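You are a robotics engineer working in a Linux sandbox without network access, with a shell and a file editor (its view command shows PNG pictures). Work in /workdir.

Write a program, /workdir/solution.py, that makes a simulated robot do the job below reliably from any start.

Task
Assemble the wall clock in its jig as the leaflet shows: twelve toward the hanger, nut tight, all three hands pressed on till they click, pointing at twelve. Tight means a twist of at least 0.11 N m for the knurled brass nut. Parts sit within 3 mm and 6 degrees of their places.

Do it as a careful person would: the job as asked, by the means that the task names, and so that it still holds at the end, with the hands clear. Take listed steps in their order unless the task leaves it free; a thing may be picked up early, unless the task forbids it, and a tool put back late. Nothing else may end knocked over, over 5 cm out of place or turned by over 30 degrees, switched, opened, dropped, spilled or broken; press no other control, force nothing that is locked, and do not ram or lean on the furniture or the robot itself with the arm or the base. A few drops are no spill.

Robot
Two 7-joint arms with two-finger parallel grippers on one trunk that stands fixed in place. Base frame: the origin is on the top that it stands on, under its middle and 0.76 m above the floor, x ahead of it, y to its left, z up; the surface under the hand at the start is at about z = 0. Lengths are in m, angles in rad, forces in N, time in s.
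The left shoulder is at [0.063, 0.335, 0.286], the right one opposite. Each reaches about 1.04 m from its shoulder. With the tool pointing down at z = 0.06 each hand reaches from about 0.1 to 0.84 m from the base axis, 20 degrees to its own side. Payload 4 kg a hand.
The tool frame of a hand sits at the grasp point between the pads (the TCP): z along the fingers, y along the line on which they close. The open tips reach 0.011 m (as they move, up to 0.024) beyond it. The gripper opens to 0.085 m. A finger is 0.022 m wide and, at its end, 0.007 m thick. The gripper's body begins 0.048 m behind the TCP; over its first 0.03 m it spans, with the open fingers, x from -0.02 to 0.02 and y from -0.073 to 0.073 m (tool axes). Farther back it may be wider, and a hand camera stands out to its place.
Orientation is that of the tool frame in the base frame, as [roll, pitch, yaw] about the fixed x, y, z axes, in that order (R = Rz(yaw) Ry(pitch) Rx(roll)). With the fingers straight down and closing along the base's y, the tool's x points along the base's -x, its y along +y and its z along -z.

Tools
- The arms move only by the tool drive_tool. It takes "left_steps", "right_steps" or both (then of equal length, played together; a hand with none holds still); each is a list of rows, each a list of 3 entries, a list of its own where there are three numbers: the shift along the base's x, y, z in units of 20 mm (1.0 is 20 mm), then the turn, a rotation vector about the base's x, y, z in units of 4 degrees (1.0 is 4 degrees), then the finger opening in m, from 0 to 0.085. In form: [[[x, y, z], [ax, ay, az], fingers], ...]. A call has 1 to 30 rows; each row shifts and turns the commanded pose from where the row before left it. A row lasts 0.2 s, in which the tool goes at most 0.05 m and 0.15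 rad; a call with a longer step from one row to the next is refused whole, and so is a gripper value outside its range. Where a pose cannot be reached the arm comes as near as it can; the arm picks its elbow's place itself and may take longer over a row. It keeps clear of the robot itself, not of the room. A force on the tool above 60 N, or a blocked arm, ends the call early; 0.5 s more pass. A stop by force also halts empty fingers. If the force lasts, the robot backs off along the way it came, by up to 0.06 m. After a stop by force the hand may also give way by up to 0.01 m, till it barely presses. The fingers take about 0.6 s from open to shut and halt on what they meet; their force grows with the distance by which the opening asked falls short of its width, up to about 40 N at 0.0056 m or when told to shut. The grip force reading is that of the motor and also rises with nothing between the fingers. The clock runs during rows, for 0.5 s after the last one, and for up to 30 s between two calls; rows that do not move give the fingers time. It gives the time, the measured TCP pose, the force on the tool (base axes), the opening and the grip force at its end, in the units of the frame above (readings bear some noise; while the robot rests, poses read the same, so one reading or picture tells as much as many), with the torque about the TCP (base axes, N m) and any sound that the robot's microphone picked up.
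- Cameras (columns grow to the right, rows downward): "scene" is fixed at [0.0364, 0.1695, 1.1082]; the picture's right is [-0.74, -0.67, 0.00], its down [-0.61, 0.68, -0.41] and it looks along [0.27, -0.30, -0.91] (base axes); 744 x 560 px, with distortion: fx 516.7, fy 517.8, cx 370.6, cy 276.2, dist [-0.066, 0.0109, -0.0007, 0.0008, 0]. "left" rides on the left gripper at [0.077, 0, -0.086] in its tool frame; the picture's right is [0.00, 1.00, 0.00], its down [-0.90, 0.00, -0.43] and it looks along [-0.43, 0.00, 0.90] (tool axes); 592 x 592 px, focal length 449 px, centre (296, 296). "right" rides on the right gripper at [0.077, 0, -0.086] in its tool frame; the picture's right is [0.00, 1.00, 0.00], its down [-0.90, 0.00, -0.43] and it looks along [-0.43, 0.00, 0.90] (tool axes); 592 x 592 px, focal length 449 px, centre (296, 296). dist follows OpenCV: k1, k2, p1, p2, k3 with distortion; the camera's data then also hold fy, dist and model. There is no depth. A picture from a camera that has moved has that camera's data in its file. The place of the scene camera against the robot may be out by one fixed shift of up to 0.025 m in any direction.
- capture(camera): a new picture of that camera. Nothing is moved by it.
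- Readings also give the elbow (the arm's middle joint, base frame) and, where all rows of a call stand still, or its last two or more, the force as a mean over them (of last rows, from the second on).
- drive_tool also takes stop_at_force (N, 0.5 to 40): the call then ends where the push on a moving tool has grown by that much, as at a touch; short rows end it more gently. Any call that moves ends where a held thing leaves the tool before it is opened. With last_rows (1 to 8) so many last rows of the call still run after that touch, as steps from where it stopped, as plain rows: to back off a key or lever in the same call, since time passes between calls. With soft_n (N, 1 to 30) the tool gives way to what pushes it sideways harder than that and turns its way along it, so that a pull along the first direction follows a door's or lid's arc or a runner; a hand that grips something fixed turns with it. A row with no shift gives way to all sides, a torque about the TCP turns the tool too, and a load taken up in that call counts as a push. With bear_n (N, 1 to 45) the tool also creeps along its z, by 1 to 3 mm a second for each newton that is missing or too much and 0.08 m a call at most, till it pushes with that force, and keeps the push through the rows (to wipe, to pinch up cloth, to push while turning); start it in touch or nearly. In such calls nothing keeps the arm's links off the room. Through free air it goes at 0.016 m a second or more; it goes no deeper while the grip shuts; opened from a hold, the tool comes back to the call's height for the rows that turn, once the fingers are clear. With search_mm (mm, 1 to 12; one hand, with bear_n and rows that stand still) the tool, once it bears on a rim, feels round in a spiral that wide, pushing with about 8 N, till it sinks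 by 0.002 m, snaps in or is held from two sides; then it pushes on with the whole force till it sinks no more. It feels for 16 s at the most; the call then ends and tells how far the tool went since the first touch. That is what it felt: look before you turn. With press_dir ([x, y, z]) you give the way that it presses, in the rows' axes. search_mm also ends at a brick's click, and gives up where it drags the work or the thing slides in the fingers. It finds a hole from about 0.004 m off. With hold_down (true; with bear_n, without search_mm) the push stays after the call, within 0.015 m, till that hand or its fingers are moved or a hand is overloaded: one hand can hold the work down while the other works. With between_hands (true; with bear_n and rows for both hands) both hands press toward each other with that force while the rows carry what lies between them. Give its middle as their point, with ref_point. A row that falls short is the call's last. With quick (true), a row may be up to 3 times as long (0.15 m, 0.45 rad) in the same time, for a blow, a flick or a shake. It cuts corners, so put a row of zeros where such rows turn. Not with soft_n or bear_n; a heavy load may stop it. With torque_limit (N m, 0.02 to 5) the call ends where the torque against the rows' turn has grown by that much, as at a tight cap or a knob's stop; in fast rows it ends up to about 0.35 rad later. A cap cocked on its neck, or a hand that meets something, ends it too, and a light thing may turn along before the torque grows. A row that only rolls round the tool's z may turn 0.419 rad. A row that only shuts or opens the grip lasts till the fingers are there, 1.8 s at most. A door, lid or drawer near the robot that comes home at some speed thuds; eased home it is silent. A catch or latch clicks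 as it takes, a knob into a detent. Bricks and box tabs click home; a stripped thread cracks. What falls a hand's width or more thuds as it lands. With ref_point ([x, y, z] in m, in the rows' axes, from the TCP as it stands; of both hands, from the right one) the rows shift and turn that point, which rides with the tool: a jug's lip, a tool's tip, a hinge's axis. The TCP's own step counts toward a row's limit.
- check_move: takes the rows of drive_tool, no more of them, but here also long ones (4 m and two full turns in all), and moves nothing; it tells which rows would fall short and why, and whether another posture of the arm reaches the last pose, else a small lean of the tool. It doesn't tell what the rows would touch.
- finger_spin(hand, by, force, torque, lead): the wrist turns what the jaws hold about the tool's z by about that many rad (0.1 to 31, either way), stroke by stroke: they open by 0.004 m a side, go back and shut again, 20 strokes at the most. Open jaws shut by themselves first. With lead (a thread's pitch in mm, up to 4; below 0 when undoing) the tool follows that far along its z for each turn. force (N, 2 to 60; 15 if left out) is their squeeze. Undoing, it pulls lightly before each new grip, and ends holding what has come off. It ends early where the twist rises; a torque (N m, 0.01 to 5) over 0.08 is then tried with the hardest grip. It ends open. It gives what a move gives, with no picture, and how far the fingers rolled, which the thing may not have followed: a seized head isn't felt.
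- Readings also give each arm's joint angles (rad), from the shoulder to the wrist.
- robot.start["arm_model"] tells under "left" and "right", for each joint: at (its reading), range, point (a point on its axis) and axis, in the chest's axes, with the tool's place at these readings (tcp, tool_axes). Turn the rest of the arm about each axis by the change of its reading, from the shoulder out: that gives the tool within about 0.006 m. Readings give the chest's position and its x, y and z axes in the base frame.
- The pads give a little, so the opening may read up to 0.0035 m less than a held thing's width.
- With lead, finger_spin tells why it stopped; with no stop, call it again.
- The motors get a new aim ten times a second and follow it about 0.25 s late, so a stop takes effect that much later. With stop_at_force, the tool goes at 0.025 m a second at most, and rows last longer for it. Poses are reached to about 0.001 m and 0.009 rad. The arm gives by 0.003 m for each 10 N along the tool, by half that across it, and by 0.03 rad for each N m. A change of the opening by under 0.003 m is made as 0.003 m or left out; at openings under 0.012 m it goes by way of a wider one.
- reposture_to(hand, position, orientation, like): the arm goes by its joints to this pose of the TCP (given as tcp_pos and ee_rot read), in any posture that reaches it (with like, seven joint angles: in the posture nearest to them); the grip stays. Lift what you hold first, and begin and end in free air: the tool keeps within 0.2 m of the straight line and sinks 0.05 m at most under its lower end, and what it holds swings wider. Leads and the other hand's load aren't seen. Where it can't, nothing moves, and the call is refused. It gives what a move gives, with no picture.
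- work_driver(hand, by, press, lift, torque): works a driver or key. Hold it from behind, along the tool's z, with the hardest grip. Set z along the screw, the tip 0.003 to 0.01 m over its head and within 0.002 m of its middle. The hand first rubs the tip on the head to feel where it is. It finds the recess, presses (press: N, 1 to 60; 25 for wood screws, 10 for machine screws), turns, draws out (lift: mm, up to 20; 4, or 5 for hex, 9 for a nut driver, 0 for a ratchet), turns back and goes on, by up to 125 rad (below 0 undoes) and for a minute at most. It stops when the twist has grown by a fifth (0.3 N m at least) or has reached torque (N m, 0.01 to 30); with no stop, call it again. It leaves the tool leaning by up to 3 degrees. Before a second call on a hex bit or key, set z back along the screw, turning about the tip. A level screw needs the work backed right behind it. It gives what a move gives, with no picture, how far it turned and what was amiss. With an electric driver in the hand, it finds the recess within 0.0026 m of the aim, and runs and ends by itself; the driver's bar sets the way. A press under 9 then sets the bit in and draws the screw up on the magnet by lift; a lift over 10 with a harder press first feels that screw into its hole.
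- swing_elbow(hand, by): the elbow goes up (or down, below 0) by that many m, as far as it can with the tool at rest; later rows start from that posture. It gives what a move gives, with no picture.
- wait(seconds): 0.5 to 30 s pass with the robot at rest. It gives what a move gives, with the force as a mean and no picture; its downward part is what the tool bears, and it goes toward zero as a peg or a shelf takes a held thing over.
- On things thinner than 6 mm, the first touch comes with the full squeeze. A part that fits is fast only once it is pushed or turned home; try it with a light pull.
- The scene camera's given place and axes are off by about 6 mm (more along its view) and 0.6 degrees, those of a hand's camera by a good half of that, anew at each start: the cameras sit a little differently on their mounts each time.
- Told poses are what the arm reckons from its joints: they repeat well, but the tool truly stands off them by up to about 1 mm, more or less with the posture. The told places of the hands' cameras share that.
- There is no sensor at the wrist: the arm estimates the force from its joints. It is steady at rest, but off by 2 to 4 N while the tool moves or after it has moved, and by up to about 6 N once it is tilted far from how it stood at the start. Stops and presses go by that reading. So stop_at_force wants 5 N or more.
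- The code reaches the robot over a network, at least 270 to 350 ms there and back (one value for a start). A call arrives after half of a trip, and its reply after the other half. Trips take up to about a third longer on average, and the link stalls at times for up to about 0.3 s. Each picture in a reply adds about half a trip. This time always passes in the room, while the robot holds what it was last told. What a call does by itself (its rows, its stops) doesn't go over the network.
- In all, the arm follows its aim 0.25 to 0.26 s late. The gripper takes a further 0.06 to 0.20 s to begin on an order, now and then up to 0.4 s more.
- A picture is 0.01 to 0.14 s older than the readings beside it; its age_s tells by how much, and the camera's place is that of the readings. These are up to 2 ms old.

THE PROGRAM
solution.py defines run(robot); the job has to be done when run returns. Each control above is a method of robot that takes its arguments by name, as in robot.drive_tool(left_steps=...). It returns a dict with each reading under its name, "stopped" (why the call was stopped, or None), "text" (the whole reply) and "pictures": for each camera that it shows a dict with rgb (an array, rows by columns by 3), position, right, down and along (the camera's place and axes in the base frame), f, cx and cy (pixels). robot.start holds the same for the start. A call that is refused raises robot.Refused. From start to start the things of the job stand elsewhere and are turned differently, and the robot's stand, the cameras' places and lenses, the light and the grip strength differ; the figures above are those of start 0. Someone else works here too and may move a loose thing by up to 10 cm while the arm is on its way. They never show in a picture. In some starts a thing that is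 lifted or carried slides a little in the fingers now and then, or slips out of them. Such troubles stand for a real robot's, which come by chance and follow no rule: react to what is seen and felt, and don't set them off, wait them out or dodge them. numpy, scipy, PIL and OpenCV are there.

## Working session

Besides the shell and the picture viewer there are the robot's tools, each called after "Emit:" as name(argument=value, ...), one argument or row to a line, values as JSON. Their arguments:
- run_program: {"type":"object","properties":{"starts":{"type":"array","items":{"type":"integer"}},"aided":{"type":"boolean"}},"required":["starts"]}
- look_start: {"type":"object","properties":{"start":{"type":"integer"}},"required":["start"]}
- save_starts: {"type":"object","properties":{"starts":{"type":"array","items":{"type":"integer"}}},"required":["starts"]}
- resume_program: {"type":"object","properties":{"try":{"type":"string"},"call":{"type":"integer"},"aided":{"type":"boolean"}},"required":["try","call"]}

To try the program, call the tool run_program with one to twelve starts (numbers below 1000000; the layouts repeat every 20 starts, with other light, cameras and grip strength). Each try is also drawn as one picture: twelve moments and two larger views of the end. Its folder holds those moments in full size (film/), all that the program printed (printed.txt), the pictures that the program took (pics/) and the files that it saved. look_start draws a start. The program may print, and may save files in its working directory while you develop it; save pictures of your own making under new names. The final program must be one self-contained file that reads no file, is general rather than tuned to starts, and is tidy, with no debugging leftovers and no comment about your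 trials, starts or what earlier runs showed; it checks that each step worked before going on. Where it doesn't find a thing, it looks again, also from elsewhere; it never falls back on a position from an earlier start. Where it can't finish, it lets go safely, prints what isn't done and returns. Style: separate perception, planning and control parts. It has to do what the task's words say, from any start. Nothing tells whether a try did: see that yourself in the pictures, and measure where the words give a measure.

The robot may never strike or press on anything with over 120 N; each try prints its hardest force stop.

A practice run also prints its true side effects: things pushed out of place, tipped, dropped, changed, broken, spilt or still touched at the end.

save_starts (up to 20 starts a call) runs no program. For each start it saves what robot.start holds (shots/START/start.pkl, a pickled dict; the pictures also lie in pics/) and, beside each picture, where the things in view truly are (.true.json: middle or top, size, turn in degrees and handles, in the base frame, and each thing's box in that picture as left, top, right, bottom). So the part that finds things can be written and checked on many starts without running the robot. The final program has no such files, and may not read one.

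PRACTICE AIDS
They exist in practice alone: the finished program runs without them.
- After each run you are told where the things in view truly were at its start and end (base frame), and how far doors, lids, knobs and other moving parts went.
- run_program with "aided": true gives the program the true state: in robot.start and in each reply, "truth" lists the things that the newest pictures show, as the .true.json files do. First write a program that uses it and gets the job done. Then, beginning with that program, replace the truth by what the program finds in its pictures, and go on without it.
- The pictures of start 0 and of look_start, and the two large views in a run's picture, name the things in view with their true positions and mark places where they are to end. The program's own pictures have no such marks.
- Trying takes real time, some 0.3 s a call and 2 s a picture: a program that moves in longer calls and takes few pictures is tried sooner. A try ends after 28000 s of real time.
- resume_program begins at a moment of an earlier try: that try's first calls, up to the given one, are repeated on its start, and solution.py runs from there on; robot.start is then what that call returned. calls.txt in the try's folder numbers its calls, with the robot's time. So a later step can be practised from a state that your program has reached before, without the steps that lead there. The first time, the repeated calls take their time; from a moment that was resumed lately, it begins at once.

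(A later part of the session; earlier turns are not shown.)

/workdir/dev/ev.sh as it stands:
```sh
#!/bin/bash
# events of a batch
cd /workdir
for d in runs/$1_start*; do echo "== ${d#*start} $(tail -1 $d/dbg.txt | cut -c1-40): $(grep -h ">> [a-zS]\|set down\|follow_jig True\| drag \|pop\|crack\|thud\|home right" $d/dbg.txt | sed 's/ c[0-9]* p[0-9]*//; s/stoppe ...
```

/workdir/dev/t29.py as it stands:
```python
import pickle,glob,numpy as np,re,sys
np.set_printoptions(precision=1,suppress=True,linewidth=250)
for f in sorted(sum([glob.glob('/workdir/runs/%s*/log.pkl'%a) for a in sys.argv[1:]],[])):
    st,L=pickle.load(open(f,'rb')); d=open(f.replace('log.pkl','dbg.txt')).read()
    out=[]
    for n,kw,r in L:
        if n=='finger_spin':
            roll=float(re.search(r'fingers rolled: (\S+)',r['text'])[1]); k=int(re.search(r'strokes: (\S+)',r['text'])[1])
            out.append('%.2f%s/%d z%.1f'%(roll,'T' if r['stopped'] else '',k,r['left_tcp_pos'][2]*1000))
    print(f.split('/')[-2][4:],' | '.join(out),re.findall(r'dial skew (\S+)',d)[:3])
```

```bash
cd /workdir; dev/ev.sh 040 | cut -c1-220 | head -150; python dev/t29.py 040
```

```text
== 811 [1317 c554 p144] end cpu 153: [121] >> dial: the held thing left the tool;[209] >> washer: the held thing left the tool;[251] >> washer: the fingers missed it;[275] >> washer: the fingers missed it;[288]  drag (ar
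== 812 [746 c274 p72] end cpu 62: [193] >> nut: it is no longer where it was;
== 813 [723 c270 p69] end cpu 55: 
== 814 [741 c283 p72] end cpu 62: [212] >> nut: it left the fingers;
== 815 [702 c258 p66] end cpu 52: 
== 816 [742 c277 p69] end cpu 55: 
== 817 [724 c263 p66] end cpu 51: 
== 818 [880 c328 p85] end cpu 108: [639] >> minute hand: the held thing left the tool;[704] >> minute hand: the held thing left the tool;
== 819 [733 c271 p67] end cpu 51: 
== 820 [690 c261 p66] end cpu 54: 
== 821 [723 c264 p66] end cpu 54: 
== 822 [725 c265 p66] end cpu 54: 
start811 12.57/5 z94.7 | 12.57/5 z94.2 | 5.45/3 z95.2 | -1.57/2 z94.8 | 8.54T/5 z94.9 | 0.17T/2 z94.7 | 0.17T/2 z94.5 ['2.7', '4.4', '1.9']
start812 12.57/5 z94.7 | 12.57/5 z93.5 | 9.79/4 z93.7 | 2.55T/3 z93.3 | 0.33T/2 z94.7 | 0.33T/2 z94.4 ['2.0', '-1.3']
start813 12.57/5 z95.3 | 12.57/5 z95.0 | 6.53/3 z94.9 | 5.95T/4 z94.7 | 0.17T/2 z94.8 | 0.17T/2 z94.6 ['2.3', '1.4']
start814 12.57/5 z96.0 | 12.57/5 z94.6 | 3.68/2 z95.2 | 8.88T/5 z93.6 | 0.16T/2 z95.6 | 0.04T/2 z94.1 ['2.4', '-0.3', '-1.7']
start815 12.57/5 z95.6 | 12.57/5 z94.9 | 6.79/3 z94.7 | 5.81T/4 z93.4 | 0.16T/2 z94.6 | 0.04T/2 z94.2 ['2.5']
start816 12.57/5 z95.5 | 12.57/5 z94.0 | 7.80/3 z94.5 | 4.40T/3 z94.6 | 0.17T/2 z92.5 | 0.17T/2 z94.7 ['2.6', '0.8']
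start817 12.57/5 z94.7 | 12.57/5 z94.5 | 7.77/3 z93.9 | 4.40T/3 z95.4 | 0.26T/2 z93.1 | 0.21T/2 z94.1 ['2.3', '3.3', '2.4']
start818 12.57/5 z95.2 | 12.57/5 z94.2 | 7.24/3 z95.3 | 5.29T/4 z95.3 | 0.26T/2 z95.6 | 0.14T/2 z95.4 ['2.4']
start819 12.57/5 z94.4 | 12.57/5 z94.1 | 1.31/2 z95.7 | 10.86T/5 z94.5 | 0.04T/2 z95.3 | 0.14T/2 z94.6 ['2.6', '0.9', '-0.2']
start820 12.57/5 z94.4 | 12.57/5 z94.4 | 8.01/4 z94.3 | 4.01T/3 z94.6 | 0.17T/2 z95.5 | 0.17T/2 z95.1 ['2.5', '0.7', '-0.2']
start821 12.57/5 z95.0 | 12.57/5 z94.5 | 8.41/4 z94.9 | 4.10T/3 z94.2 | 0.17T/2 z93.1 | 0.14T/2 z94.4 ['2.6', '1.8']
start822 12.57/5 z93.7 | 12.57/5 z94.6 | 7.14/3 z94.4 | 5.29T/4 z94.0 | 0.26T/2 z95.5 | 0.04T/2 z94.8 ['2.5', '1.5']
```

```bash
cd /workdir; wc -l src/*.py; cat src/f_job.py
```

```text
   77 src/a_head.py
  237 src/b_things.py
  367 src/c_perception.py
  420 src/d_planning.py
  190 src/e_control.py
  651 src/f_job.py
 1942 total
# ======================================================================================
# The job: looking, handling, and the leaflet's steps with their checks
# ======================================================================================

SEEN = 0.27                 # the match from which a thing counts as seen
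BORNE_OUT = 0.2             # the same, where touch has told already where it is
NUT_TORQUE = 0.2            # N m; more than is asked, as the wrist's reading of it is rough
SNUG_TORQUE = 0.15          # N m; what a long turn stops at, so that the fingers don't slide round the nut
SHORT_TURN = 0.6
AIM_OFFSETS = [(0, 0), (0, 0), (0.7, 0), (-0.7, 0), (0, 0.7), (0, -0.7), (1.5, 0), (-1.5, 0),
               (0.8, 1.2), (-0.8, -1.2), (-0.8, 1.2), (0.8, -1.2), (2.4, 0), (-2.4, 0)]


class Lookout:
    """Takes the camera to where things are, and keeps the scene up to date."""

    def __init__(self, arm):
        self.arm = arm
        self.camera = Camera()
        self.scene = None
        self.shapes = {part: part.shape for part in PARTS}
        self.views = []         # those in which a part was last found

    def look(self):
        return self.arm.photograph(self.camera, self.scene and self.scene.poses.get(DIAL))

    def travel(self, goal, opening):
        """Move the empty hand, well clear of everything."""
        points = np.r_[gripper_points(self.arm.opening), gripper_points(opening)]
        route = plan_route(self.arm.aim, goal, points, self.scene.relief(), 16)
        if route[0][2, 3] > self.arm.aim[2, 3] + 3:
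            self.arm.follow(route[:1], 30)
        self.arm.opening = opening
        self.arm.follow(route, 36)

    def look_at(self, target, height, bearing=0.0, slant=14.0):
        goal = viewpoint(self.camera, np.array(target), height, bearing * DEGREE, slant * DEGREE)
        goal = self.scene.intrusion(goal) @ goal
        rise = self.scene.relief().overlap(apply(goal, gripper_points(FULL_OPENING)), 16) + 12
        self.travel(drawn_within_reach(shift(z=max(rise, 0)) @ goal), FULL_OPENING)
        return self.look()

    def survey(self):
        """Find the jig and the parts, and calibrate the camera and the tool's height on the way."""
        self.scene = scene = Scene(self.find_jig())
        scene.poses = {part: scene.board @ shift(*part.peg) for part in PARTS}
        self.touch_board()
        views = self.calibrate()
        self.arm.ease()
        self.measure_movement()
        dial = scan(DIAL.shape, views[0], scene.poses[DIAL][:3, 3], 20, [np.eye(4)], 0.8, 1)[0]
        dial = fit(DIAL.shape, dial, views, (2, 2, 2, 1, 1), 1.5).pose
        mark = twelve_mark_shape()
        twelve = fit(mark, turned_to_match(mark, dial, views[:2]), views, (0.01, 0.01, 0.01, 0.01, 5))
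        if twelve.score < SEEN:
            raise Trouble("the dial's twelve was not found")
        scene.poses[DIAL] = twelve.pose
        self.shapes[DIAL] = printed_dial(views[0], twelve.pose)
        self.camera.cast = colour_cast(views[0], twelve.pose)
        views = [views[0], self.look_at(apply(scene.board, (0, -190, 10)), 260)]
        scene.board = level(fit(board_shape(), scene.movement, views, (0.3, 0.3, 0.1, 0.01, 2), 6).pose)
        scene.poses.update({part: scene.board @ shift(*part.peg) for part in PARTS if part is not DIAL})

    def find_jig(self):
        for x, y in [(0, 0), (0, -150), (0, 150), (90, 0), (-70, 0)]:
            if x or y:
                self.arm.follow([shift(x, y) @ self.arm.HOME], 36)
            view = self.look()
            movement = locate_movement(view, (view.pose[0, 3] + 100, view.pose[1, 3], BOARD_TOP))
            if movement.score > 0.4:
                return shift(z=BOARD_TOP - movement.pose[2, 3]) @ level(movement.pose)
        raise Trouble("the movement was not found")

    def follow_jig(self):
        """Look whether the board has been moved, with all that is on it; returns whether it has."""
        scene, seat = self.scene, self.scene.seat(DIAL)[:3, 3]
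        views = [self.look_at(seat, 330)]
        found = recognise(DIAL, views, seat, 110, False)
        if found.score < SEEN or tilt(found.pose) > 4 * DEGREE or abs(found.pose[2, 3] - seat[2]) > 4:
            found = locate_movement(views[0], scene.movement[:3, 3])    # as the dial is not on the shaft
        if found.score < SEEN or np.linalg.norm(found.pose[:2, 3] - seat[:2]) < 3:
            return False
        views.append(self.look_at(apply(scene.board, (0, -190, 10)), 330))
        moved = shift(*found.pose[:2, 3] - seat[:2]) @ scene.board
        board = best_of([fit(board_shape(), moved @ turn(z=angle * DEGREE), views, (0.5, 0.5, 0.1, 0.01, 2), 6)
                         for angle in range(-30, 31, 2)])
        if board.score < max(match(board_shape(), scene.board, views, 2), BORNE_OUT):
            return False
        scene.move_all(shift(z=BOARD_TOP - board.pose[2, 3]) @ level(board.pose) @ inverse(level(scene.board)))
        self.measure_shaft()
        return True

    def touch_board(self):
        """Feel the board's top beside the jig with the shut fingers, as the datum for all heights."""
        touch = tool_pose(apply(self.scene.board, (10, -80, finger_reach(0))), 0)
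        self.travel(shift(z=30) @ touch, 0)
        for start, stride in [(10, 3), (4, 1)]:
            self.arm.follow([shift(z=start) @ touch], 10)
            short = self.arm.feel(shift(z=-12) @ touch, 5, stride)
            if short < 1:
                raise Trouble("the board is not where it was seen")
            self.arm.set_datum(12 - short)
        self.arm.follow([shift(z=30) @ touch], 10)

    def calibrate(self):
        """Look at the dial from several sides till the views agree; returns them."""
        for _ in range(3):
            dial = next(self.candidates(DIAL, self.scene.poses[DIAL][:3, 3], 0.4), None)
            if dial is None:
                raise Trouble("the dial was not found")
            face = shift(*dial.pose[:3, 3]) @ shift(z=5)
            self.scene.poses[DIAL] = level(dial.pose)
            views = [self.look_at(face[:3, 3], *stance) for stance in
                     [(230, 10, 11), (165, 15, 4), (165, 0, 24), (165, 60, 22), (165, 110, 8), (230, 130, 20)]]
            face, disagreement = calibrate(self.camera, views, face)
            if disagreement < 0.2:
                self.scene.poses[DIAL] = face @ shift(z=-5)
                return views
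            self.camera.mount = CAMERA_MOUNT
        raise Trouble("the camera could not be calibrated")

    def measure_movement(self):
        """Place the shaft and the hanger exactly; their known height settles the camera's."""
        scene, shape = self.scene, movement_shape(body=False)
        target = apply(scene.movement, (8, 0, 25))
        views = [self.look_at(target, 140, *stance) for stance in [(90, 27), (45, 0), (0, 27)]]
        guesses = [shift(*guess[:2, 3], BOARD_TOP + z) @ turn(z=heading(scene.movement))
                   for guess in scan(movement_shape(body=True), views[1], scene.movement[:3, 3], 20,
                                     [turn(z=heading(scene.movement))], 0.8, 1) for z in range(-12, 13, 3)]
        found = best_of([fit(shape, guess, views, (5, 5, 3, 0.01, 3)) for guess in guesses])
        if found.score < SEEN:
            raise Trouble("the shaft was not found")
        correction = shift(z=BOARD_TOP - found.pose[2, 3])
        self.camera.mount = inverse(correction) @ self.camera.mount
        scene.poses[DIAL] = correction @ scene.poses[DIAL]
        scene.board = scene.movement = correction @ level(found.pose)

    def measure_shaft(self):
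        """Look at the shaft from two sides and place it anew: the movement has some play in the jig."""
        scene, above = self.scene, self.scene.stack_height()
        views = [self.look_at(apply(scene.movement, (0, 0, 35)), 125, bearing, 30) for bearing in (90, 0)]
        if above < HOUR.seat + HOUR.height + 1:
            shape = shaft_shape(above)
            found = best_of([fit(shape, scene.movement @ shift(x, y), views, (1.5, 1.5, 0.3, 0.01, 0.01), 0.8)
                             for x, y in itertools.product((-1.6, -0.8, 0, 0.8, 1.6), repeat=2)])
            if found.score > BORNE_OUT:
                scene.movement = shift(*(found.pose - scene.movement)[:2, 3]) @ scene.movement
        if scene.mounted(DIAL):
            dial, shape = scene.poses[DIAL], self.shapes[DIAL]
            found = best_of([fit(shape, dial @ turn(z=a * DEGREE), views, (1, 1, 1, 2, 3)) for a in (0, -4, 4, -8, 8)])
            if found.score < SEEN + 0.1:
                found = best_of([found, fit(shape, turned_to_match(shape, dial, views), views, (1, 1, 1, 2, 3))])
            if found.score > SEEN:
                scene.poses[DIAL] = found.pose
        return views

    def identify(self, part, views, centre, radius, thorough):
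        found = recognise(part, views, np.array(centre), radius, thorough)
        if self.shapes[part] is part.shape:
            return found
        shape = self.shapes[part]
        return fit(shape, turned_to_match(shape, found.pose, views), views, (3, 3, 3, 3, 3))

    def confirm(self, part, pose, views):
        """The best fit of a part about where it is believed to be."""
        guesses = [pose @ shift(*s) for s in [(0, 0, 0), (0, 0, 2.5), (0, 0, -2.5), (2, 0, 0), (-2, 0, 0)]]
        if part is NUT:
            guesses += [pose @ shift(z=z) for z in (-5, 5)]
        if part.kind == "hand":
            guesses += [pose @ turn(0, 6 * DEGREE, a * DEGREE) for a in range(-15, 16, 5)]
        play = (2, 2, 0.7, 2, 6) if len(views) == 1 else (2, 2, 2, 4, 6)
        return best_of([fit(self.shapes[part], guess, views, play, 2.5) for guess in guesses])

    def rested(self, part, found):
        """A sighting of a loose part, set onto what is under it; one that is far off that is less likely."""
        if self.scene.on_shaft(found.pose):
            return found
        sinkage = self.scene.relief(without=part).sinkage(part, found.pose)
        pose = shift(z=sinkage) @ found.pose if abs(sinkage) < 3 else found.pose
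        return Sighting(pose, found.score if abs(sinkage) < 5 else 0.7 * found.score)

    def inspect(self, part, place):
        """Look closely at a place from three sides; gives the part's likeliest pose there, and the views."""
        height = 260 if part is DIAL else 170
        views = [self.look_at(place, height, *stance) for stance in [(150, 24), (60, 24), (0, 9)]]
        return self.rested(part, self.identify(part, views, place, 45 if part.kind == "hand" else 20, True)), views

    def candidates(self, part, near, least):
        """Sightings that may be the part, from round a place and then from further and further off."""
        scene = self.scene
        spots = apply(scene.board, [(x, y, 10) for x in (0, -120, 100) for y in range(-300, 301, 150)])
        spots = sorted(spots, key=lambda spot: np.linalg.norm(spot - near))
        for bearing, spot in [(0, near), (90, near), (170, near), *itertools.product([0], spots)]:
            self.arm.ease()
            view = self.look_at((*spot[:2], BOARD_TOP + 10), 330 if part is DIAL else 260, bearing)
            sightings = [self.identify(part, [view], centre, radius, False)
                         for centre, radius in search_areas(scene, part, spot, bearing * DEGREE)]
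            sightings.sort(key=lambda sighting: -sighting.score)
            yield from (sighting for sighting in sightings[:2] if sighting.score > least)

    def search(self, part):
        """Look for a lost part; gives it, and the views that show it."""
        tried, findings = [], []
        for candidate in self.candidates(part, self.scene.last_seen[part], BORNE_OUT):
            place = part.middle(candidate.pose)
            if all(np.linalg.norm((place - other)[:2]) > 15 for other in tried):
                tried.append(place)
                findings.append(self.inspect(part, place))
                if findings[-1][0].score > SEEN or len(tried) == 10:
                    break
        found, views = max(findings, key=lambda finding: finding[0].score, default=(best_of([]), []))
        if found.score < BORNE_OUT:
            raise Trouble(f"the {part.name} was not found")
        return found, views

    def find(self, part):
        """Bring a part's pose in the scene up to date."""
        scene = self.scene
        if part in scene.poses:
            pose = scene.poses[part]
            if scene.mounted(part):
                views, least = self.measure_shaft(), BORNE_OUT
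            else:
                views, least = [self.look_at(part.middle(pose), 230 if part is DIAL else 150)], SEEN + 0.1
            found = self.confirm(part, pose, views)
            if found.score > least:
                found = self.rested(part, found) if part in scene.last_seen else found
                scene.poses[part], self.views = found.pose, views
                return
            if self.follow_jig():
                self.find(part)
                return
            scene.lose(part, part.middle(pose))
        found, self.views = self.search(part)
        scene.poses[part] = found.pose

    def still_there(self, part):
        """Refine the pose of the part just found with one more view; returns whether that bears it out.

        Where the part has been found again just where it was missed, it is the view that is poor.
        """
        scene = self.scene
        pose, view = scene.poses[part], self.look()
        found = self.confirm(part, pose, [*self.views, view])
        least = 0.1 if scene.mounted(part) else BORNE_OUT
        if np.linalg.norm((found.pose - pose)[:3, 3]) < 3 and match(self.shapes[part], found.pose, [view]) > least:
            scene.poses[part] = found.pose
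        elif np.linalg.norm(part.middle(pose) - scene.last_seen.get(part, np.inf)) > 2:
            scene.lose(part, part.middle(pose))
        return part in scene.poses

    def check_held(self, part, held):
        """Where a held part is in the tool's frame now: it may have slid in the fingers."""
        view, shape = self.look(), self.shapes[part]
        found = fit(shape, view.tool @ held, [view], (1.0, 1.0, 0.4, 2.5, 4), 1.5)
        slides = [nudged(held, np.r_[x, 0, 0, 0, pitch * DEGREE, 0])
                  for x in (-7, -3.5, 0, 3.5, 7) for pitch in (-16, 0, 16)]
        if part is DIAL:
            tips = shift(z=finger_reach(part.width))
            slides += [tips @ turn(x=roll * DEGREE) @ inverse(tips) @ held for roll in (-16, -8, 8, 16)]
        slid = best_of([fit(shape, view.tool @ slide, [view], (3, 1.0, 1.5, 8, 4)) for slide in slides])
        if slid.score > 1.5 * found.score + 0.03:
            found = slid
        return inverse(view.tool) @ found.pose if found.score > BORNE_OUT else held


@dataclass
class Load:
    """What is in the fingers."""
< truncated lines 277-295 >
...      self.failed_grasps = []
        self.done = []

    @property
    def scene(self):
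        return self.eyes.scene

    def assemble(self):
        self.helper.stow()
        self.arm.go_home()
        self.eyes.survey()
        for part in PARTS:
            self.fit_part(part)
            self.done.append(part)

    def fit_part(self, part):
        """Look where the part is and take the next step from there, till it is seen to be fitted."""
        upset = False
        for _ in range(30):
            try:
                if upset:
                    self.recover()
                    self.eyes.follow_jig()
                upset = False
                self.arm.ease()
                self.eyes.find(part)
                self.listen(part)
                step = self.next_step(part)
                if step is None:
                    return
                step(part)
            except Setback as setback:
                print(f"{part.name}: {setback}; trying again")
                upset = True
        raise Trouble(f"the {part.name} could not be fitted")

    def listen(self, part):
        """A hand is fast from when it clicks till it pops loose; returns whether the part is fast."""
        sounds, self.arm.sounds = self.arm.sounds, []
        if sounds and part.kind == "hand":
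            (self.scene.fastened.discard if sounds[-1] == "pop" else self.scene.fastened.add)(part)
        return part in self.scene.fastened

    def next_step(self, part):
        """What is to be done next with a part, or None. What is fast is never lifted, as the clock would come too."""
        scene, fastened = self.scene, part in self.scene.fastened
        needs_fastening = part is NUT or part.kind == "hand"
        if not scene.mounted(part) or not fastened and scene.rise(part) > (part.slack if needs_fastening else 2.5):
            return self.bring
        seated = scene.rise(part) < 1.5
        if part is NUT and not seated:
            return self.tighten_nut
        if abs(scene.twist(DIAL if part is NUT else part)) > (3.5 if fastened else 2.5) * DEGREE:
            return self.straighten_dial if part is NUT else self.straighten
        if needs_fastening and not (fastened and seated):
            return self.tighten_nut if part is NUT else self.press_hand
        return None

    # ---- Handling

    def holding(self):
        return self.load is not None and self.arm.width > max(self.load.width - 2.5, 1.0)

    def require_hold(self):
        if not self.holding():
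            raise Setback("it left the fingers")

    def drag_clear(self, part, tool, way):
        """Press on a part with the shut fingers and slide it along."""
        arm, scene = self.arm, self.scene
        self.eyes.travel(shift(z=20) @ tool, 0)
        arm.feel(shift(z=-4) @ tool, 5)
        scene.lose(part, part.middle(scene.poses[part]) + way)
        arm.wipe(way, 8)
        arm.go_home()
        self.failed_grasps.clear()

    def take_hold(self, part):
        """Close the fingers on a part, after a last look from just over it."""
        arm, scene = self.arm, self.scene
        pose = scene.poses[part]
        grasp = plan_grasp(scene, part, pose, self.failed_grasps)
        if (grasp is None or len(self.failed_grasps) > 1) and part is not DIAL and not scene.mounted(part):
            drag = plan_drag(scene, part, pose)
            if drag:
                self.drag_clear(part, *drag)
                raise Setback("it had to be drawn into the open")
        if grasp is None:
            scene.lose(part, part.middle(pose))
            raise Setback("it lies where the fingers can't get at it")
        over = grasp.tool @ shift(z=-part.height - 14)
        self.eyes.travel(over, grasp.opening)
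        if not arm.at_ease:
            arm.go_home()
            self.eyes.travel(over, grasp.opening)
        if not self.eyes.still_there(part):
            raise Setback("it is no longer where it was")
        self.failed_grasps.append(grasp.tool)
        grasp.tool = shift(*apply(scene.poses[part], grasp.site) - apply(pose, grasp.site)) @ grasp.tool
        arm.follow([grasp.tool @ shift(z=-part.height - 7)], 8)
        if arm.feel(grasp.tool, 5) > grasp.spare + 1:
            raise Setback("the fingers met something")
        grasp.tool = arm.pose
        if grasp.by_touch:
            arm.feel(shift(z=-3) @ arm.aim, 5, 1.0)
        arm.grip(part.width - 4 if part is GASKET and not grasp.by_faces else 0)
        if not max(grasp.width - 3.5, 0.6) < arm.width < grasp.width + 3.5:
            raise Setback("the fingers missed it")
        self.load = Load(part, gripped(grasp, scene.poses.pop(part)), arm.width)

    def clearance(self):
        """How far the fingers and the held part are above all that is under them."""
        return -self.scene.relief().overlap(apply(self.arm.aim, self.load.points()), 2)

    def lift(self):
        """Draw the held part slowly up off whatever it sits on."""
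        self.arm.follow([shift(z=3 - min(self.clearance(), 0)) @ self.arm.aim], 5)
        self.require_hold()

    def carry(self, goal, via=()):
        self.arm.follow(plan_route(self.arm.aim, goal, self.load.points(), self.scene.relief(), 7, via, low=True), 12)
        self.require_hold()

    def review_hold(self):
        """Look at the part in the fingers; returns whether it has slid there.

        One that seems to have slid far is raised to see whether it is caught, and then
        looked at from a place beside, as what lies under it may mislead.
        """
        arm, load, before = self.arm, self.load, self.load.held
        load.held = self.eyes.check_held(load.part, before)
        if np.linalg.norm((load.held - before)[:3, 3]) > 2.5:
            arm.follow([shift(z=10) @ arm.aim], 5)
            self.require_hold()
            load.held = self.eyes.check_held(load.part, load.held)
            if self.clearance() < 2:
                arm.feel(shift(z=-25) @ arm.aim, 5)
                self.let_go()
                raise Setback("it hung on its peg")
            arm.follow([shift(y=-25) @ arm.aim], 8)
            self.require_hold()
            load.held = self.eyes.check_held(load.part, load.held if load.part is DIAL else before)
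        return np.linalg.norm((load.held - before)[:3, 3]) > 1.2

    def bring(self, part):
        """Take a part to the shaft or, where the grip is unfit for that, to the board for a better one."""
        self.scene.fastened.discard(part)
        self.take_hold(part)
        self.lift()
        self.failed_grasps.clear()
        self.review_hold()
        handover = plan_handover(part, self.load.held)
        if handover:
            self.turn_over(handover)
            self.review_hold()
        if self.thread_on():
            self.release()
        else:
            self.set_down()
            if not self.eyes.follow_jig():
                self.eyes.measure_shaft()

    def thread_on(self):
        """Take the held part down over the shaft, feeling round for it; returns whether it went on."""
        arm, scene, load = self.arm, self.scene, self.load
        hover = shift(z=SHAFT_TOP + 6 - load.part.seat)
        goal = mounting_pose(scene, load.part, load.held)
        if goal is None:
            return False
        self.carry(hover @ goal, lane(scene, load.part, arm.aim[:3, 3]))
        misses = 0
        for _ in range(len(AIM_OFFSETS) + 4):
            if self.review_hold():
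                misses = 0
            goal = mounting_pose(scene, load.part, load.held)
            if goal is None or misses == len(AIM_OFFSETS):
                break
            goal = shift(*AIM_OFFSETS[misses]) @ goal
            if np.linalg.norm(step_between(arm.aim, hover @ goal)) > 0.3:
                arm.follow([shift(z=-1.5) @ hover @ goal], 5)
            short = arm.feel(shift(z=0.6) @ goal, 5)
            self.require_hold()
            if short + 0.6 < load.part.slack:
                return True
            arm.follow([hover @ goal], 6)
            self.require_hold()
            misses += 1
        return False

    def turn_over(self, plan):
        """Pass the held hand's blade to the other arm, which rolls it upright, and take its hub back."""
        arm, helper, load = self.arm, self.helper, self.load
        self.carry(plan.offer)
        roll, beside = plan.rolls[0], plan.helping @ shift(z=-70)
        helper.grip(30)
        helper.take_posture(helper.DRAWN_IN)
        helper.reach(beside, roll)
        try:
            helper.reach(plan.helping, roll)
            helper.grip(0)
            if helper.width < 0.4:
                raise Setback("the other hand missed its blade")
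            arm.grip(30)
            arm.follow([arm.aim @ shift(z=-30)], 10)
            helper.roll(plan.rolls[1] - roll)
            roll = plan.rolls[1]
            arm.follow([plan.retake @ shift(z=-30), plan.retake], 10)
            arm.grip(0)
            load.held, load.width = inverse(plan.retake) @ plan.upright, load.part.width
        finally:
            helper.grip(30)
            helper.reach(beside, roll)
            helper.take_posture(helper.DRAWN_IN)
            helper.stow()
        self.require_hold()

    def set_down(self):
        load = self.load
        goal = plan_set_down(self.scene, load.part, load.held, self.arm.aim, load.width + 8)
        if goal is None:
            raise Setback("there is no room to put it down")
        self.carry(shift(z=12) @ goal)
        self.arm.feel(shift(z=0.5) @ goal, 5)
        self.let_go()

    def let_go(self):
        """Release a part that may come to lie in any way."""
        part = self.load.part
        try:
            self.release()
        finally:
            self.scene.lose(part, part.middle(self.scene.poses[part]))

    def release(self):
        load, self.load = self.load, None
        self.scene.poses[load.part] = self.arm.pose @ load.held
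        self.arm.grip(max(load.width + 9, 15))
        self.back_off()

    def back_off(self):
        self.arm.follow([self.arm.aim @ shift(z=-22)], 10)

    def recover(self):
        """After a setback, get the fingers empty and clear, and the arm at ease."""
        arm = self.arm
        if self.holding():
            with suppress(Setback):
                self.lift()
                self.review_hold()
                self.set_down()
        if self.load is not None:
            if arm.width > arm.opening + 0.8:   # it is still there, though not as it was gripped
                arm.feel(shift(z=-arm.aim[2, 3]) @ arm.aim, 5)
            self.scene.lose(self.load.part, self.load.part.middle(arm.pose @ self.load.held))
            self.load = None
        arm.grip(max(arm.width + 6, arm.opening))
        try:
            self.back_off()
            arm.ease()
        except Setback:
            arm.go_home()

    # ---- Work on the shaft

    def straighten(self, part):
        """Turn the dial or a hand on the shaft till it points at twelve."""
        angle = -self.scene.twist(part)
        if abs(angle) > 20 * DEGREE and part not in self.scene.fastened and self.scene.stack_height() < part.seat + 9:
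            return self.bring(part)
        self.take_hold(part)
        self.failed_grasps.clear()
        try:
            self.arm.follow(turning_path(self.scene, self.arm.aim, np.clip(angle, -20 * DEGREE, 20 * DEGREE)), 3)
        finally:
            self.release()

    def straighten_dial(self, nut):
        """Ease the nut and turn the dial under it."""
        self.undo_nut(0.25)
        self.eyes.find(DIAL)
        self.straighten(DIAL)

    def turn_nut(self, angle, torque):
        """Turn the nut from a fresh hold; returns whether it resisted."""
        arm, grip = self.arm, nut_grip(self.scene, angle)
        arm.ease()
        self.eyes.travel(shift(z=30) @ grip, NUT.width + 12)
        if arm.feel(grip, 5) > 4:
            raise Setback("the fingers met something")
        resisted = arm.screw(angle, np.sign(angle) * THREAD_PITCH, torque)
        arm.grip(NUT.width + 12)
        self.back_off()
        arm.ease()
        return resisted

    def undo_nut(self, turns):
        if all(self.turn_nut(-2 * np.pi * turns, factor * NUT_TORQUE) for factor in (2, 3, 5)):
            raise Trouble("the nut could not be eased")
        self.scene.fastened.discard(NUT)

    def tighten_nut(self, nut):
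        """Run the nut down near its seat or, once it is there, screw till it resists three times in a row.

        One that jammed on the way is undone first, and one that doesn't bite is put on anew.
        """
        rise = self.scene.rise(nut)
        if nut in self.scene.fastened:
            self.undo_nut(2)
        seated, stops = rise < 1.5, 0
        to_go = 2 * np.pi * (max(rise, 0) + 1.2 if seated else rise - 0.6) / THREAD_PITCH
        while stops < 3 and (stops or to_go > 0):
            angle = SHORT_TURN if stops else np.clip(to_go - SHORT_TURN * seated, SHORT_TURN, 4 * np.pi)
            resisted = self.turn_nut(angle, NUT_TORQUE if angle < 1 else SNUG_TORQUE)
            stops, to_go = (stops + 1, to_go) if resisted else (0, to_go - angle)
        self.scene.poses[nut] = self.scene.seat(nut)
        if stops == 3:
            self.scene.fastened.add(nut)
            return
        self.eyes.find(nut)
        if self.scene.rise(nut) > 4.5:
            self.undo_nut(2)
            self.bring(nut)

    def press_hand(self, part):
        """Press on the hub with the fingertips, either side of the shaft, till the hand clicks.

        One that doesn't is put on anew.
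        """
        arm, scene = self.arm, self.scene
        top = part.shape.skin[:, 2].max() + (2 if part is SECOND else 0)
        home = tool_pose(apply(scene.seat(part), (0, 0, top + finger_reach(8))), heading(scene.movement))
        self.eyes.travel(shift(z=SHAFT_TOP + 12 - part.seat) @ home, 20)
        arm.grip(0 if part is SECOND else 8)
        arm.feel(home, 5)
        for force in (24, 34):
            arm.feel(shift(z=-force * 0.6) @ home, force, 1.0)
            if self.listen(part):
                break
        arm.grip(13)
        self.back_off()
        if not self.listen(part):
            self.eyes.find(part)
            self.bring(part)

    def withdraw(self):
        """Leave the hand empty, open and well above the work."""
        if self.scene is not None:
            if self.done != PARTS:
                self.recover()
            self.eyes.travel(tool_pose(apply(self.scene.board, (0, 0, 220)), 0), FULL_OPENING)


def run(robot):
    assembler = Assembler(robot)
    try:
        assembler.assemble()
    except (Trouble, Setback, robot.Refused) as trouble:
        print("Stopped:", trouble)
    try:
        assembler.withdraw()
    except (Setback, robot.Refused) as trouble:
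        print("Could not withdraw the hand:", trouble)
    missing = [part.name for part in PARTS if part not in assembler.done]
    print("Not fitted: " + ", ".join(missing) if missing else "The clock is assembled.")
```

```bash
cd /workdir; ls runs/040_start814; sed -n 1,400p runs/040_start814/dbg.txt | cut -c1-200 | awk '/^\[ *(1[7-9][0-9]|2[0-9][0-9]|3[0-9][0-9]|4[0-9][0-9])/' | head -170
```

```text
calls.txt
dbg.txt
film
film.png
log.pkl
pics
printed.txt
solution.py
[181 c98 p32] shaft 253.46 128.34
[181 c98 p32]  confirm washer 2 [253.4 128.5  65.4] t[-0.  1.] h-0.2 0.44  TRUE [255. 130.] z65 h0 t0
[185 c100 p33]  confirm nut 1 [ 304.8 -134.2   51.6] t[-0.  0.] h-0.0 0.43  TRUE [ 307. -132.] z50 h0 t0
[204 c110 p36]  held nut [1.6 0.2 0.5] [-1.   1.9  0. ]  TRUE [254. 130.] z95 h0 t1
[208 c112 p36]   feel 5 short 9.2 F [-0.2, -0.5, -1.7]
[212 c116 p37]   !! drive_tool stopped in row 1 (left hand): the held thing left the tool; the commanded pose is now the measured one [] [0.2538, 0.1298, 0.123] 0.0 
[212 c116 p37]   feel 5 short 29.2 F [0.3, -1.0, -1.8]
[212 c116 p37] >> nut: it left the fingers; trying again
[222 c122 p38]   home left
[241 c130 p42]  inspect nut [254.6 128.7  72.2] t[ 0. -2.] h-89.6 0.49  TRUE [256. 130.] z73 h27 t0
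[312 c137 p42]   home left
[379 c144 p42]   home left
[399 c147 p42]   !! finger_spin None ['fingers rolled: 3.683', 'strokes: 2'] [0.2557, 0.1283, 0.0952] 0.0297 [ 0.   0.6 -1.   2.3  0.8  0.7  2. ]
[407 c151 p42]   home left
[416 c155 p44] shaft 253.65 128.41
[416 c155 p44]  dial skew -0.3  TRUE [254. 130.] z60 h0 t0
[416 c155 p44]  confirm nut 2 [253.6 128.4  67.8] t[1. 0.] h1.1 0.47  TRUE [255. 130.] z68 h179 t0
[426 c159 p46] shaft 253.63 128.49
[426 c159 p46]  confirm nut 2 [253.5 128.4  67.5] t[1. 0.] h1.2 0.49  TRUE [255. 130.] z68 h179 t0
[481 c163 p46]   !! finger_spin the twist at the wrist rose to the torque asked for ['fingers rolled: 8.884', 'strokes: 5'] [0.2544, 0.129, 0.0936] 0.0297 [ 0.2  0.5 -0.8  2.3  0.6  0.6  0.3]
[490 c167 p46]   home left
```

```bash
cd /workdir; cat dev/ev.sh; cat dev/x_spin.py; cat dev/mk.sh; grep -n '>>' runs/040_start811/dbg.txt | cut -c1-200
```

```text
#!/bin/bash
# events of a batch
cd /workdir
for d in runs/$1_start*; do echo "== ${d#*start} $(tail -1 $d/dbg.txt | cut -c1-40): $(grep -h ">> [a-zS]\|set down\|follow_jig True\| drag \|pop\|crack\|thud\|home right" $d/dbg.txt | sed 's/ c[0-9]* p[0-9]*//; s/stopped in row [0-9]* (left hand): //; s/; the commanded.*//; s/; trying again//' | cut -c1-70 | tr '\n' ';')"; done


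def _spin_log():
    old=Assembler.turn_nut; osc=WorkingArm.screw
    def sc(s,*a):
        r=osc(s,*a); q=s.reply; s.last_spin='%.2f/%d %s'%(q['fingers rolled'],q['strokes'],q.get('heard') or ''); return r
    def logged(s,a,t):
        r=old(s,a,t)
        if a<12 or r:
            s.eyes.look(); g=lambda n:_TRUTH.get(n,{}).get('yaw')
            _say('SPIN %.2f %.2f'%(a,t),r,s.arm.last_spin,'nut',g('knurled brass nut'),'dial',g('berry clock dial'),'mov',g('clock movement'))
        return r
    Assembler.turn_nut=logged; WorkingArm.screw=sc
_spin_log()
#!/bin/bash
cd /workdir
if [ "$1" = final ]; then cat src/*.py > solution.py; else cat src/*.py dev/tail.py $@ dev/hooks.py > solution.py; fi
python -m py_compile solution.py && wc -l solution.py
11:[121 c70 p23] >> dial: stopped in row 1 (left hand): the held thing left the tool; the commanded pose is now the measured one; trying again
19:[209 c110 p36] >> washer: stopped in row 18 (left hand): the held thing left the tool; the commanded pose is now the measured one; trying again
23:[251 c129 p42] >> washer: the fingers missed it; trying again
26:[275 c142 p45] >> washer: the fingers missed it; trying again
31:[305 c154 p47] >> washer: it had to be drawn into the open; trying again
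36:[346 c172 p53] >> washer: the fingers missed it; trying again
39:[370 c185 p56] >> washer: the fingers missed it; trying again
45:[401 c198 p58] >> washer: it had to be drawn into the open; trying again
50:[437 c216 p64] >> washer: the fingers missed it; trying again
52:[460 c229 p67] >> washer: the fingers missed it; trying again
58:[488 c242 p69] >> washer: it had to be drawn into the open; trying again
63:[528 c260 p75] >> washer: the fingers missed it; trying again
66:[551 c273 p78] >> washer: the fingers missed it; trying again
71:[575 c285 p80] >> washer: it had to be drawn into the open; trying again
76:[612 c303 p86] >> washer: the fingers missed it; trying again
79:[637 c316 p89] >> washer: the fingers missed it; trying again
84:[671 c328 p91] >> washer: it had to be drawn into the open; trying again
141:[1317 c554 p144] >> The clock is assembled.
```

```bash
cd /workdir; sed -n 1,105p runs/040_start811/dbg.txt | cut -c1-200; grep -n "finger_spin\|nut\|skew" runs/040_start814/dbg.txt | cut -c1-200 | tail -14
```

```text
[11 c6 p1]   feel 5 short 12.5 F [-0.3, 1.9, 3.5]
[15 c8 p1]   feel 5 short 12.0 F [1.1, 1.2, 2.0]
[47 c27 p8]   home left
[63 c36 p12] survey mov [305.6 128.9  40. ] t[0. 0.] h-0.2 board h0.02 datum -0.47 mount [-6.8  0.7 11.8] off [ 0.9 -1.   0. ] cast [-4.6  4.5]
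[85 c48 p16]   feel 5 short 2.3 F [1.4, 2.0, 3.2]
[98 c55 p18] shaft 305.25 129.00
[98 c55 p18]  confirm gasket 2 [305.3 129.1  56.5] t[-0. -0.] h-0.3 0.50  TRUE [305. 130.] z57 h0 t0
[114 c65 p21]  held dial [1.8 0.  1.9] [ 1.8  1.1 -1.4]  TRUE [304. 330.] z55 h36 t2
[116 c67 p22]  held dial [ 0.2 -0.   1.2] [ 0.6  0.2 -0.2]  TRUE [304. 329.] z65 h36 t2
[121 c70 p23]   !! drive_tool stopped in row 1 (left hand): the held thing left the tool; the commanded pose is now the measured one [] [0.3441, 0.2425, 0.1032] 0.0 
[121 c70 p23] >> dial: stopped in row 1 (left hand): the held thing left the tool; the commanded pose is now the measured one; trying again
[134 c76 p24]   home left
[152 c84 p28]  inspect dial [306.5 302.4  54. ] t[ -1. -11.] h39.6 0.71  TRUE [306. 303.] z34 h41 t11
[160 c86 p29]  confirm dial 4 [306.3 302.4  54.4] t[ -1. -11.] h39.5 0.69  TRUE [306. 303.] z34 h41 t11
[191 c100 p33] shaft 305.97 128.83
[191 c100 p33]  dial skew 2.7  TRUE [306. 130.] z60 h3 t0
[191 c100 p33]  confirm dial 2 [306.4 128.5  60. ] t[-0. -0.] h2.6 0.75  TRUE [306. 130.] z60 h3 t0
[209 c110 p36]   !! drive_tool stopped in row 18 (left hand): the held thing left the tool; the commanded pose is now the measured one [] [0.3213, 0.0353, 0.1043] 0.0 
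[209 c110 p36] >> washer: stopped in row 18 (left hand): the held thing left the tool; the commanded pose is now the measured one; trying again
[236 c123 p41]  inspect washer [325.3  15.5  39.6] t[0. 1.] h0.0 0.76  TRUE [325.  17.] z40 h0 t0
[236 c123 p41]  grasp washer (array([325.3,  15.5,  65.6]), array([80. , 19.7, -3.5]), 'cost 4.5 open 36 spare 1.6', array([0., 0., 1.]), False)
[245 c125 p42]  confirm washer 4 [325.3  15.5  40.5] t[0. 2.] h0.0 0.74  TRUE [325.  17.] z40 h0 t0
[251 c129 p42] >> washer: the fingers missed it; trying again
[264 c136 p44]  grasp washer (array([327.1,  16.1,  65.6]), array([80. , 19.7, -3.5]), 'cost 4.5 open 36 spare 1.6', array([0., 0., 1.]), False)
[273 c141 p45]   feel 5 short 1.0 F [-1.5, 1.8, 2.0]
[275 c142 p45] >> washer: the fingers missed it; trying again
[288 c149 p47]  grasp washer (array([327.4,  16.3,  65.6]), array([80. , 19.7, -3.5]), 'cost 4.5 open 36 spare 1.6', array([0., 0., 1.]), False)
[288 c149 p47]  drag (array([327.5,  16.1,  65.1]), 90, array([-11.1,   4.6,   0. ]))
[296 c151 p47]   feel 5 short 3.9 F [1.9, 1.8, 2.5]
[305 c154 p47]   home left
[305 c154 p47] >> washer: it had to be drawn into the open; trying again
[330 c166 p52]  inspect washer [320.1  18.5  39.6] t[0. 1.] h-135.3 0.76  TRUE [320.  20.] z40 h1 t0
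[330 c166 p52]  grasp washer (array([320.1,  18.4,  65.6]), array([80. , 19.7, -3.5]), 'cost 4.5 open 36 spare 1.6', array([0., 0., 1.]), False)
[339 c168 p53]  confirm washer 4 [320.1  18.5  40.3] t[0. 2.] h-135.4 0.75  TRUE [320.  20.] z40 h1 t0
[344 c171 p53]   feel 5 short 1.4 F [1.9, 0.4, 1.9]
[346 c172 p53] >> washer: the fingers missed it; trying again
[358 c179 p55]  grasp washer (array([320.8,  18.3,  65.6]), array([80. , 19.7, -3.5]), 'cost 4.5 open 36 spare 1.6', array([0., 0., 1.]), False)
[368 c184 p56]   feel 5 short 1.5 F [-0.5, 1.4, 3.3]
[370 c185 p56] >> washer: the fingers missed it; trying again
[382 c191 p57]   home left
[385 c193 p58]  grasp washer (array([324.5,  17.7,  65.6]), array([80. , 19.7, -3.5]), 'cost 4.6 open 36 spare 1.6', array([0., 0., 1.]), False)
[385 c193 p58]  drag (array([326.5,  17.2,  65.1]), 90, array([-12.,   0.,   0.]))
[393 c195 p58]   feel 5 short 3.9 F [1.1, 1.2, 2.8]
[401 c198 p58]   home left
[401 c198 p58] >> washer: it had to be drawn into the open; trying again
[425 c210 p63]  inspect washer [317.5  16.6  39.5] t[-0.  1.] h-179.8 0.77  TRUE [317.  18.] z40 h1 t0
[425 c210 p63]  grasp washer (array([317.4,  16.5,  65.6]), array([ 50. ,  15.3, -12.9]), 'cost 4.4 open 36 spare 1.5', array([0., 0., 1.]), False)
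[431 c212 p64]  confirm washer 4 [317.4  16.6  39.9] t[1. 2.] h-179.8 0.75  TRUE [317.  18.] z40 h1 t0
[436 c215 p64]   feel 5 short 1.5 F [1.0, -0.2, 3.2]
[437 c216 p64] >> washer: the fingers missed it; trying again
[449 c223 p66]  grasp washer (array([318.8,  15.8,  65.6]), array([80. , 19.7, -3.5]), 'cost 4.6 open 36 spare 1.6', array([0., 0., 1.]), False)
[460 c229 p67] >> washer: the fingers missed it; trying again
[473 c235 p68]   home left
[476 c237 p69]  grasp washer (array([320.8,  16.2,  65.6]), array([80. , 19.7, -3.5]), 'cost 4.6 open 36 spare 1.6', array([0., 0., 1.]), False)
[476 c237 p69]  drag (array([321.1,  16.4,  65.1]), 30, array([-11.1,   4.6,   0. ]))
[482 c239 p69]   feel 5 short 3.9 F [1.1, 0.5, 1.3]
[488 c242 p69]   home left
[488 c242 p69] >> washer: it had to be drawn into the open; trying again
[513 c254 p74]  inspect washer [313.6  18.   39.6] t[0. 1.] h-0.0 0.76  TRUE [313.  19.] z40 h1 t0
[513 c254 p74]  grasp washer (array([313.6,  17.9,  65.6]), array([ 50. ,  15.3, -12.9]), 'cost 4.3 open 36 spare 1.5', array([0., 0., 1.]), False)
[522 c256 p75]  confirm washer 4 [313.6  18.   40.2] t[1. 2.] h-0.1 0.74  TRUE [313.  19.] z40 h1 t0
[526 c259 p75]   feel 5 short 1.1 F [0.7, 0.1, 2.8]
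[528 c260 p75] >> washer: the fingers missed it; trying again
[540 c267 p77]  grasp washer (array([316.9,  16.1,  65.6]), array([ 70. , -18.8,   6.8]), 'cost 4.5 open 36 spare 1.7', array([0., 0., 1.]), False)
[549 c272 p78]   feel 5 short 2.0 F [0.4, 1.1, 2.1]
[551 c273 p78] >> washer: the fingers missed it; trying again
[563 c280 p80]  grasp washer (array([316.7,  14.4,  65.6]), array([80. , 19.7, -3.5]), 'cost 4.7 open 36 spare 1.7', array([0., 0., 1.]), False)
[563 c280 p80]  drag (array([316.5,  14.5,  65.2]), 0, array([8.5, 8.5, 0. ]))
[570 c282 p80]   feel 5 short 3.7 F [0.6, -1.2, 0.9]
[575 c285 p80]   home left
[575 c285 p80] >> washer: it had to be drawn into the open; trying again
[599 c297 p85]  inspect washer [324.1  20.   39.6] t[0. 1.] h-0.0 0.75  TRUE [324.  21.] z40 h4 t0
[599 c297 p85]  grasp washer (array([324.1,  19.9,  65.6]), array([80. , 19.7, -3.5]), 'cost 4.5 open 36 spare 1.6', array([0., 0., 1.]), False)
[606 c299 p86]  confirm washer 4 [324.   20.   40.2] t[0. 2.] h0.0 0.74  TRUE [324.  21.] z40 h4 t0
[611 c302 p86]   feel 5 short 1.3 F [0.3, 0.5, 3.2]
[612 c303 p86] >> washer: the fingers missed it; trying again
[625 c310 p88]  grasp washer (array([325.2,  20.1,  65.6]), array([80. , 19.7, -3.5]), 'cost 4.5 open 36 spare 1.6', array([0., 0., 1.]), False)
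[635 c315 p89]   feel 5 short 1.1 F [0.1, 1.1, 4.3]
[637 c316 p89] >> washer: the fingers missed it; trying again
[650 c323 p91]  grasp washer (array([324.6,  20.9,  65.6]), array([70. , 18.8, -6.8]), 'cost 4.5 open 36 spare 1.6', array([0., 0., 1.]), False)
[650 c323 p91]  drag (array([324.4,  21.2,  65. ]), 150, array([-12.,   0.,   0.]))
[661 c325 p91]   feel 5 short 4.3 F [1.1, -0.6, 0.5]
[671 c328 p91]   home left
[671 c328 p91] >> washer: it had to be drawn into the open; trying again
[695 c340 p96]  inspect washer [317.   20.4  39.6] t[0. 1.] h0.3 0.73  TRUE [316.  21.] z40 h3 t0
[695 c340 p96]  grasp washer (array([316.9,  20.3,  65.6]), array([ 60. ,  17.3, -10. ]), 'cost 4.3 open 36 spare 1.6', array([0., 0., 1.]), False)
[702 c342 p97]  confirm washer 4 [316.9  20.4  40.3] t[1. 2.] h0.4 0.70  TRUE [316.  21.] z40 h3 t0
[707 c345 p97]   feel 5 short 1.2 F [-0.3, 2.4, 2.8]
[710 c348 p98]  held washer [-1.1  0.2  0.3] [-0.   0.1 -0. ]  TRUE [316.  22.] z43 h3 t0
[733 c359 p101] shaft 305.62 128.85
[733 c359 p101]  confirm washer 2 [305.1 128.6  65. ] t[-1.  1.] h-30.0 0.48  TRUE [305. 129.] z65 h-25 t0
[747 c368 p104]  held nut [-0.9  0.2 -0.1] [-0.2 -0.3  0. ]  TRUE [ 357. -132.] z63 h0 t0
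[760 c372 p105]   feel 5 short 4.2 F [1.5, 0.4, 0.3]
[772 c379 p107] shaft 305.37 129.20
[772 c379 p107]  confirm nut 2 [305.3 129.   72.5] t[ 1. -0.] h-0.1 0.50  TRUE [305. 130.] z73 h0 t0
[839 c386 p107]   home left
[905 c393 p107]   home left
[937 c396 p107]   !! finger_spin None ['fingers rolled: 5.445', 'strokes: 3'] [0.3048, 0.1307, 0.0952] 0.0309 [ 0.2  0.5 -0.6  2.2  0.5  0.6  1.1]
[947 c403 p109] shaft 305.80 129.35
[947 c403 p109]  dial skew 4.4  TRUE [305. 131.] z60 h4 t0
[947 c403 p109]  confirm nut 2 [305.7 129.2  67.6] t[1. 0.] h0.9 0.49  TRUE [305. 131.] z68 h47 t0
[954 c405 p109]   home left
[963 c409 p111] shaft 305.82 129.58
[963 c409 p111]  confirm nut 2 [305.7 129.4  67.4] t[1. 0.] h0.9 0.49  TRUE [305. 131.] z68 h47 t0
[977 c412 p111]   !! finger_spin None ['fingers rolled: -1.571', 'strokes: 2'] [0.3046, 0.1307, 0.0948] 0.0309 [ 0.7  0.4  0.   2.2 -0.   0.5  0.6]
24:[241 c130 p42]  inspect nut [254.6 128.7  72.2] t[ 0. -2.] h-89.6 0.49  TRUE [256. 130.] z73 h27 t0
27:[399 c147 p42]   !! finger_spin None ['fingers rolled: 3.683', 'strokes: 2'] [0.2557, 0.1283, 0.0952] 0.0297 [ 0.   0.6 -1.   2.3  0.8  0.7  2. ]
30:[416 c155 p44]  dial skew -0.3  TRUE [254. 130.] z60 h0 t0
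31:[416 c155 p44]  confirm nut 2 [253.6 128.4  67.8] t[1. 0.] h1.1 0.47  TRUE [255. 130.] z68 h179 t0
33:[426 c159 p46]  confirm nut 2 [253.5 128.4  67.5] t[1. 0.] h1.2 0.49  TRUE [255. 130.] z68 h179 t0
34:[481 c163 p46]   !! finger_spin the twist at the wrist rose to the torque asked for ['fingers rolled: 8.884', 'strokes: 5'] [0.2544, 0.129, 0.0936] 0.0297 [ 0.2  0.5 -0.8  2.3  0.6  0.6  0.3]
37:[513 c170 p46]   !! finger_spin the twist at the wrist rose to the torque asked for ['fingers rolled: 0.157', 'strokes: 2'] [0.2532, 0.1298, 0.0956] 0.0308 [ 0.8  0.3 -0.1  2.3  0.   0.5 -0.4]
38:[535 c176 p46]   !! finger_spin the twist at the wrist rose to the torque asked for ['fingers rolled: 0.035', 'strokes: 2'] [0.254, 0.1295, 0.0941] 0.0297 [ 0.8  0.3 -0.   2.3  0.   0.5 -0.7]
40:[547 c183 p48]  dial skew -1.7  TRUE [255. 130.] z60 h-2 t0
41:[547 c183 p48]  confirm nut 2 [253.9 127.8  66.8] t[1. 0.] h1.0 0.40  TRUE [255. 130.] z67 h-2 t0
52:[633 c228 p60]  held minute hand [ 0.  -0.   0.1] [ 0.1  3.2 -0. ]  TRUE [254.  129.5] z95 h-1 t3
54:[648 c236 p62]  dial skew -2.6  TRUE [254. 130.] z60 h-3 t0
55:[648 c236 p62]  confirm minute hand 2 [253.  127.6  83.3] t[5. 1.] h-1.2 0.53  TRUE [254.  129.5] z77 h-1 t6
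60:[670 c247 p64]  confirm minute hand 2 [254.  127.5  80.8] t[0. 1.] h-1.1 0.51  TRUE [255.  129.5] z82 h-1 t0
```

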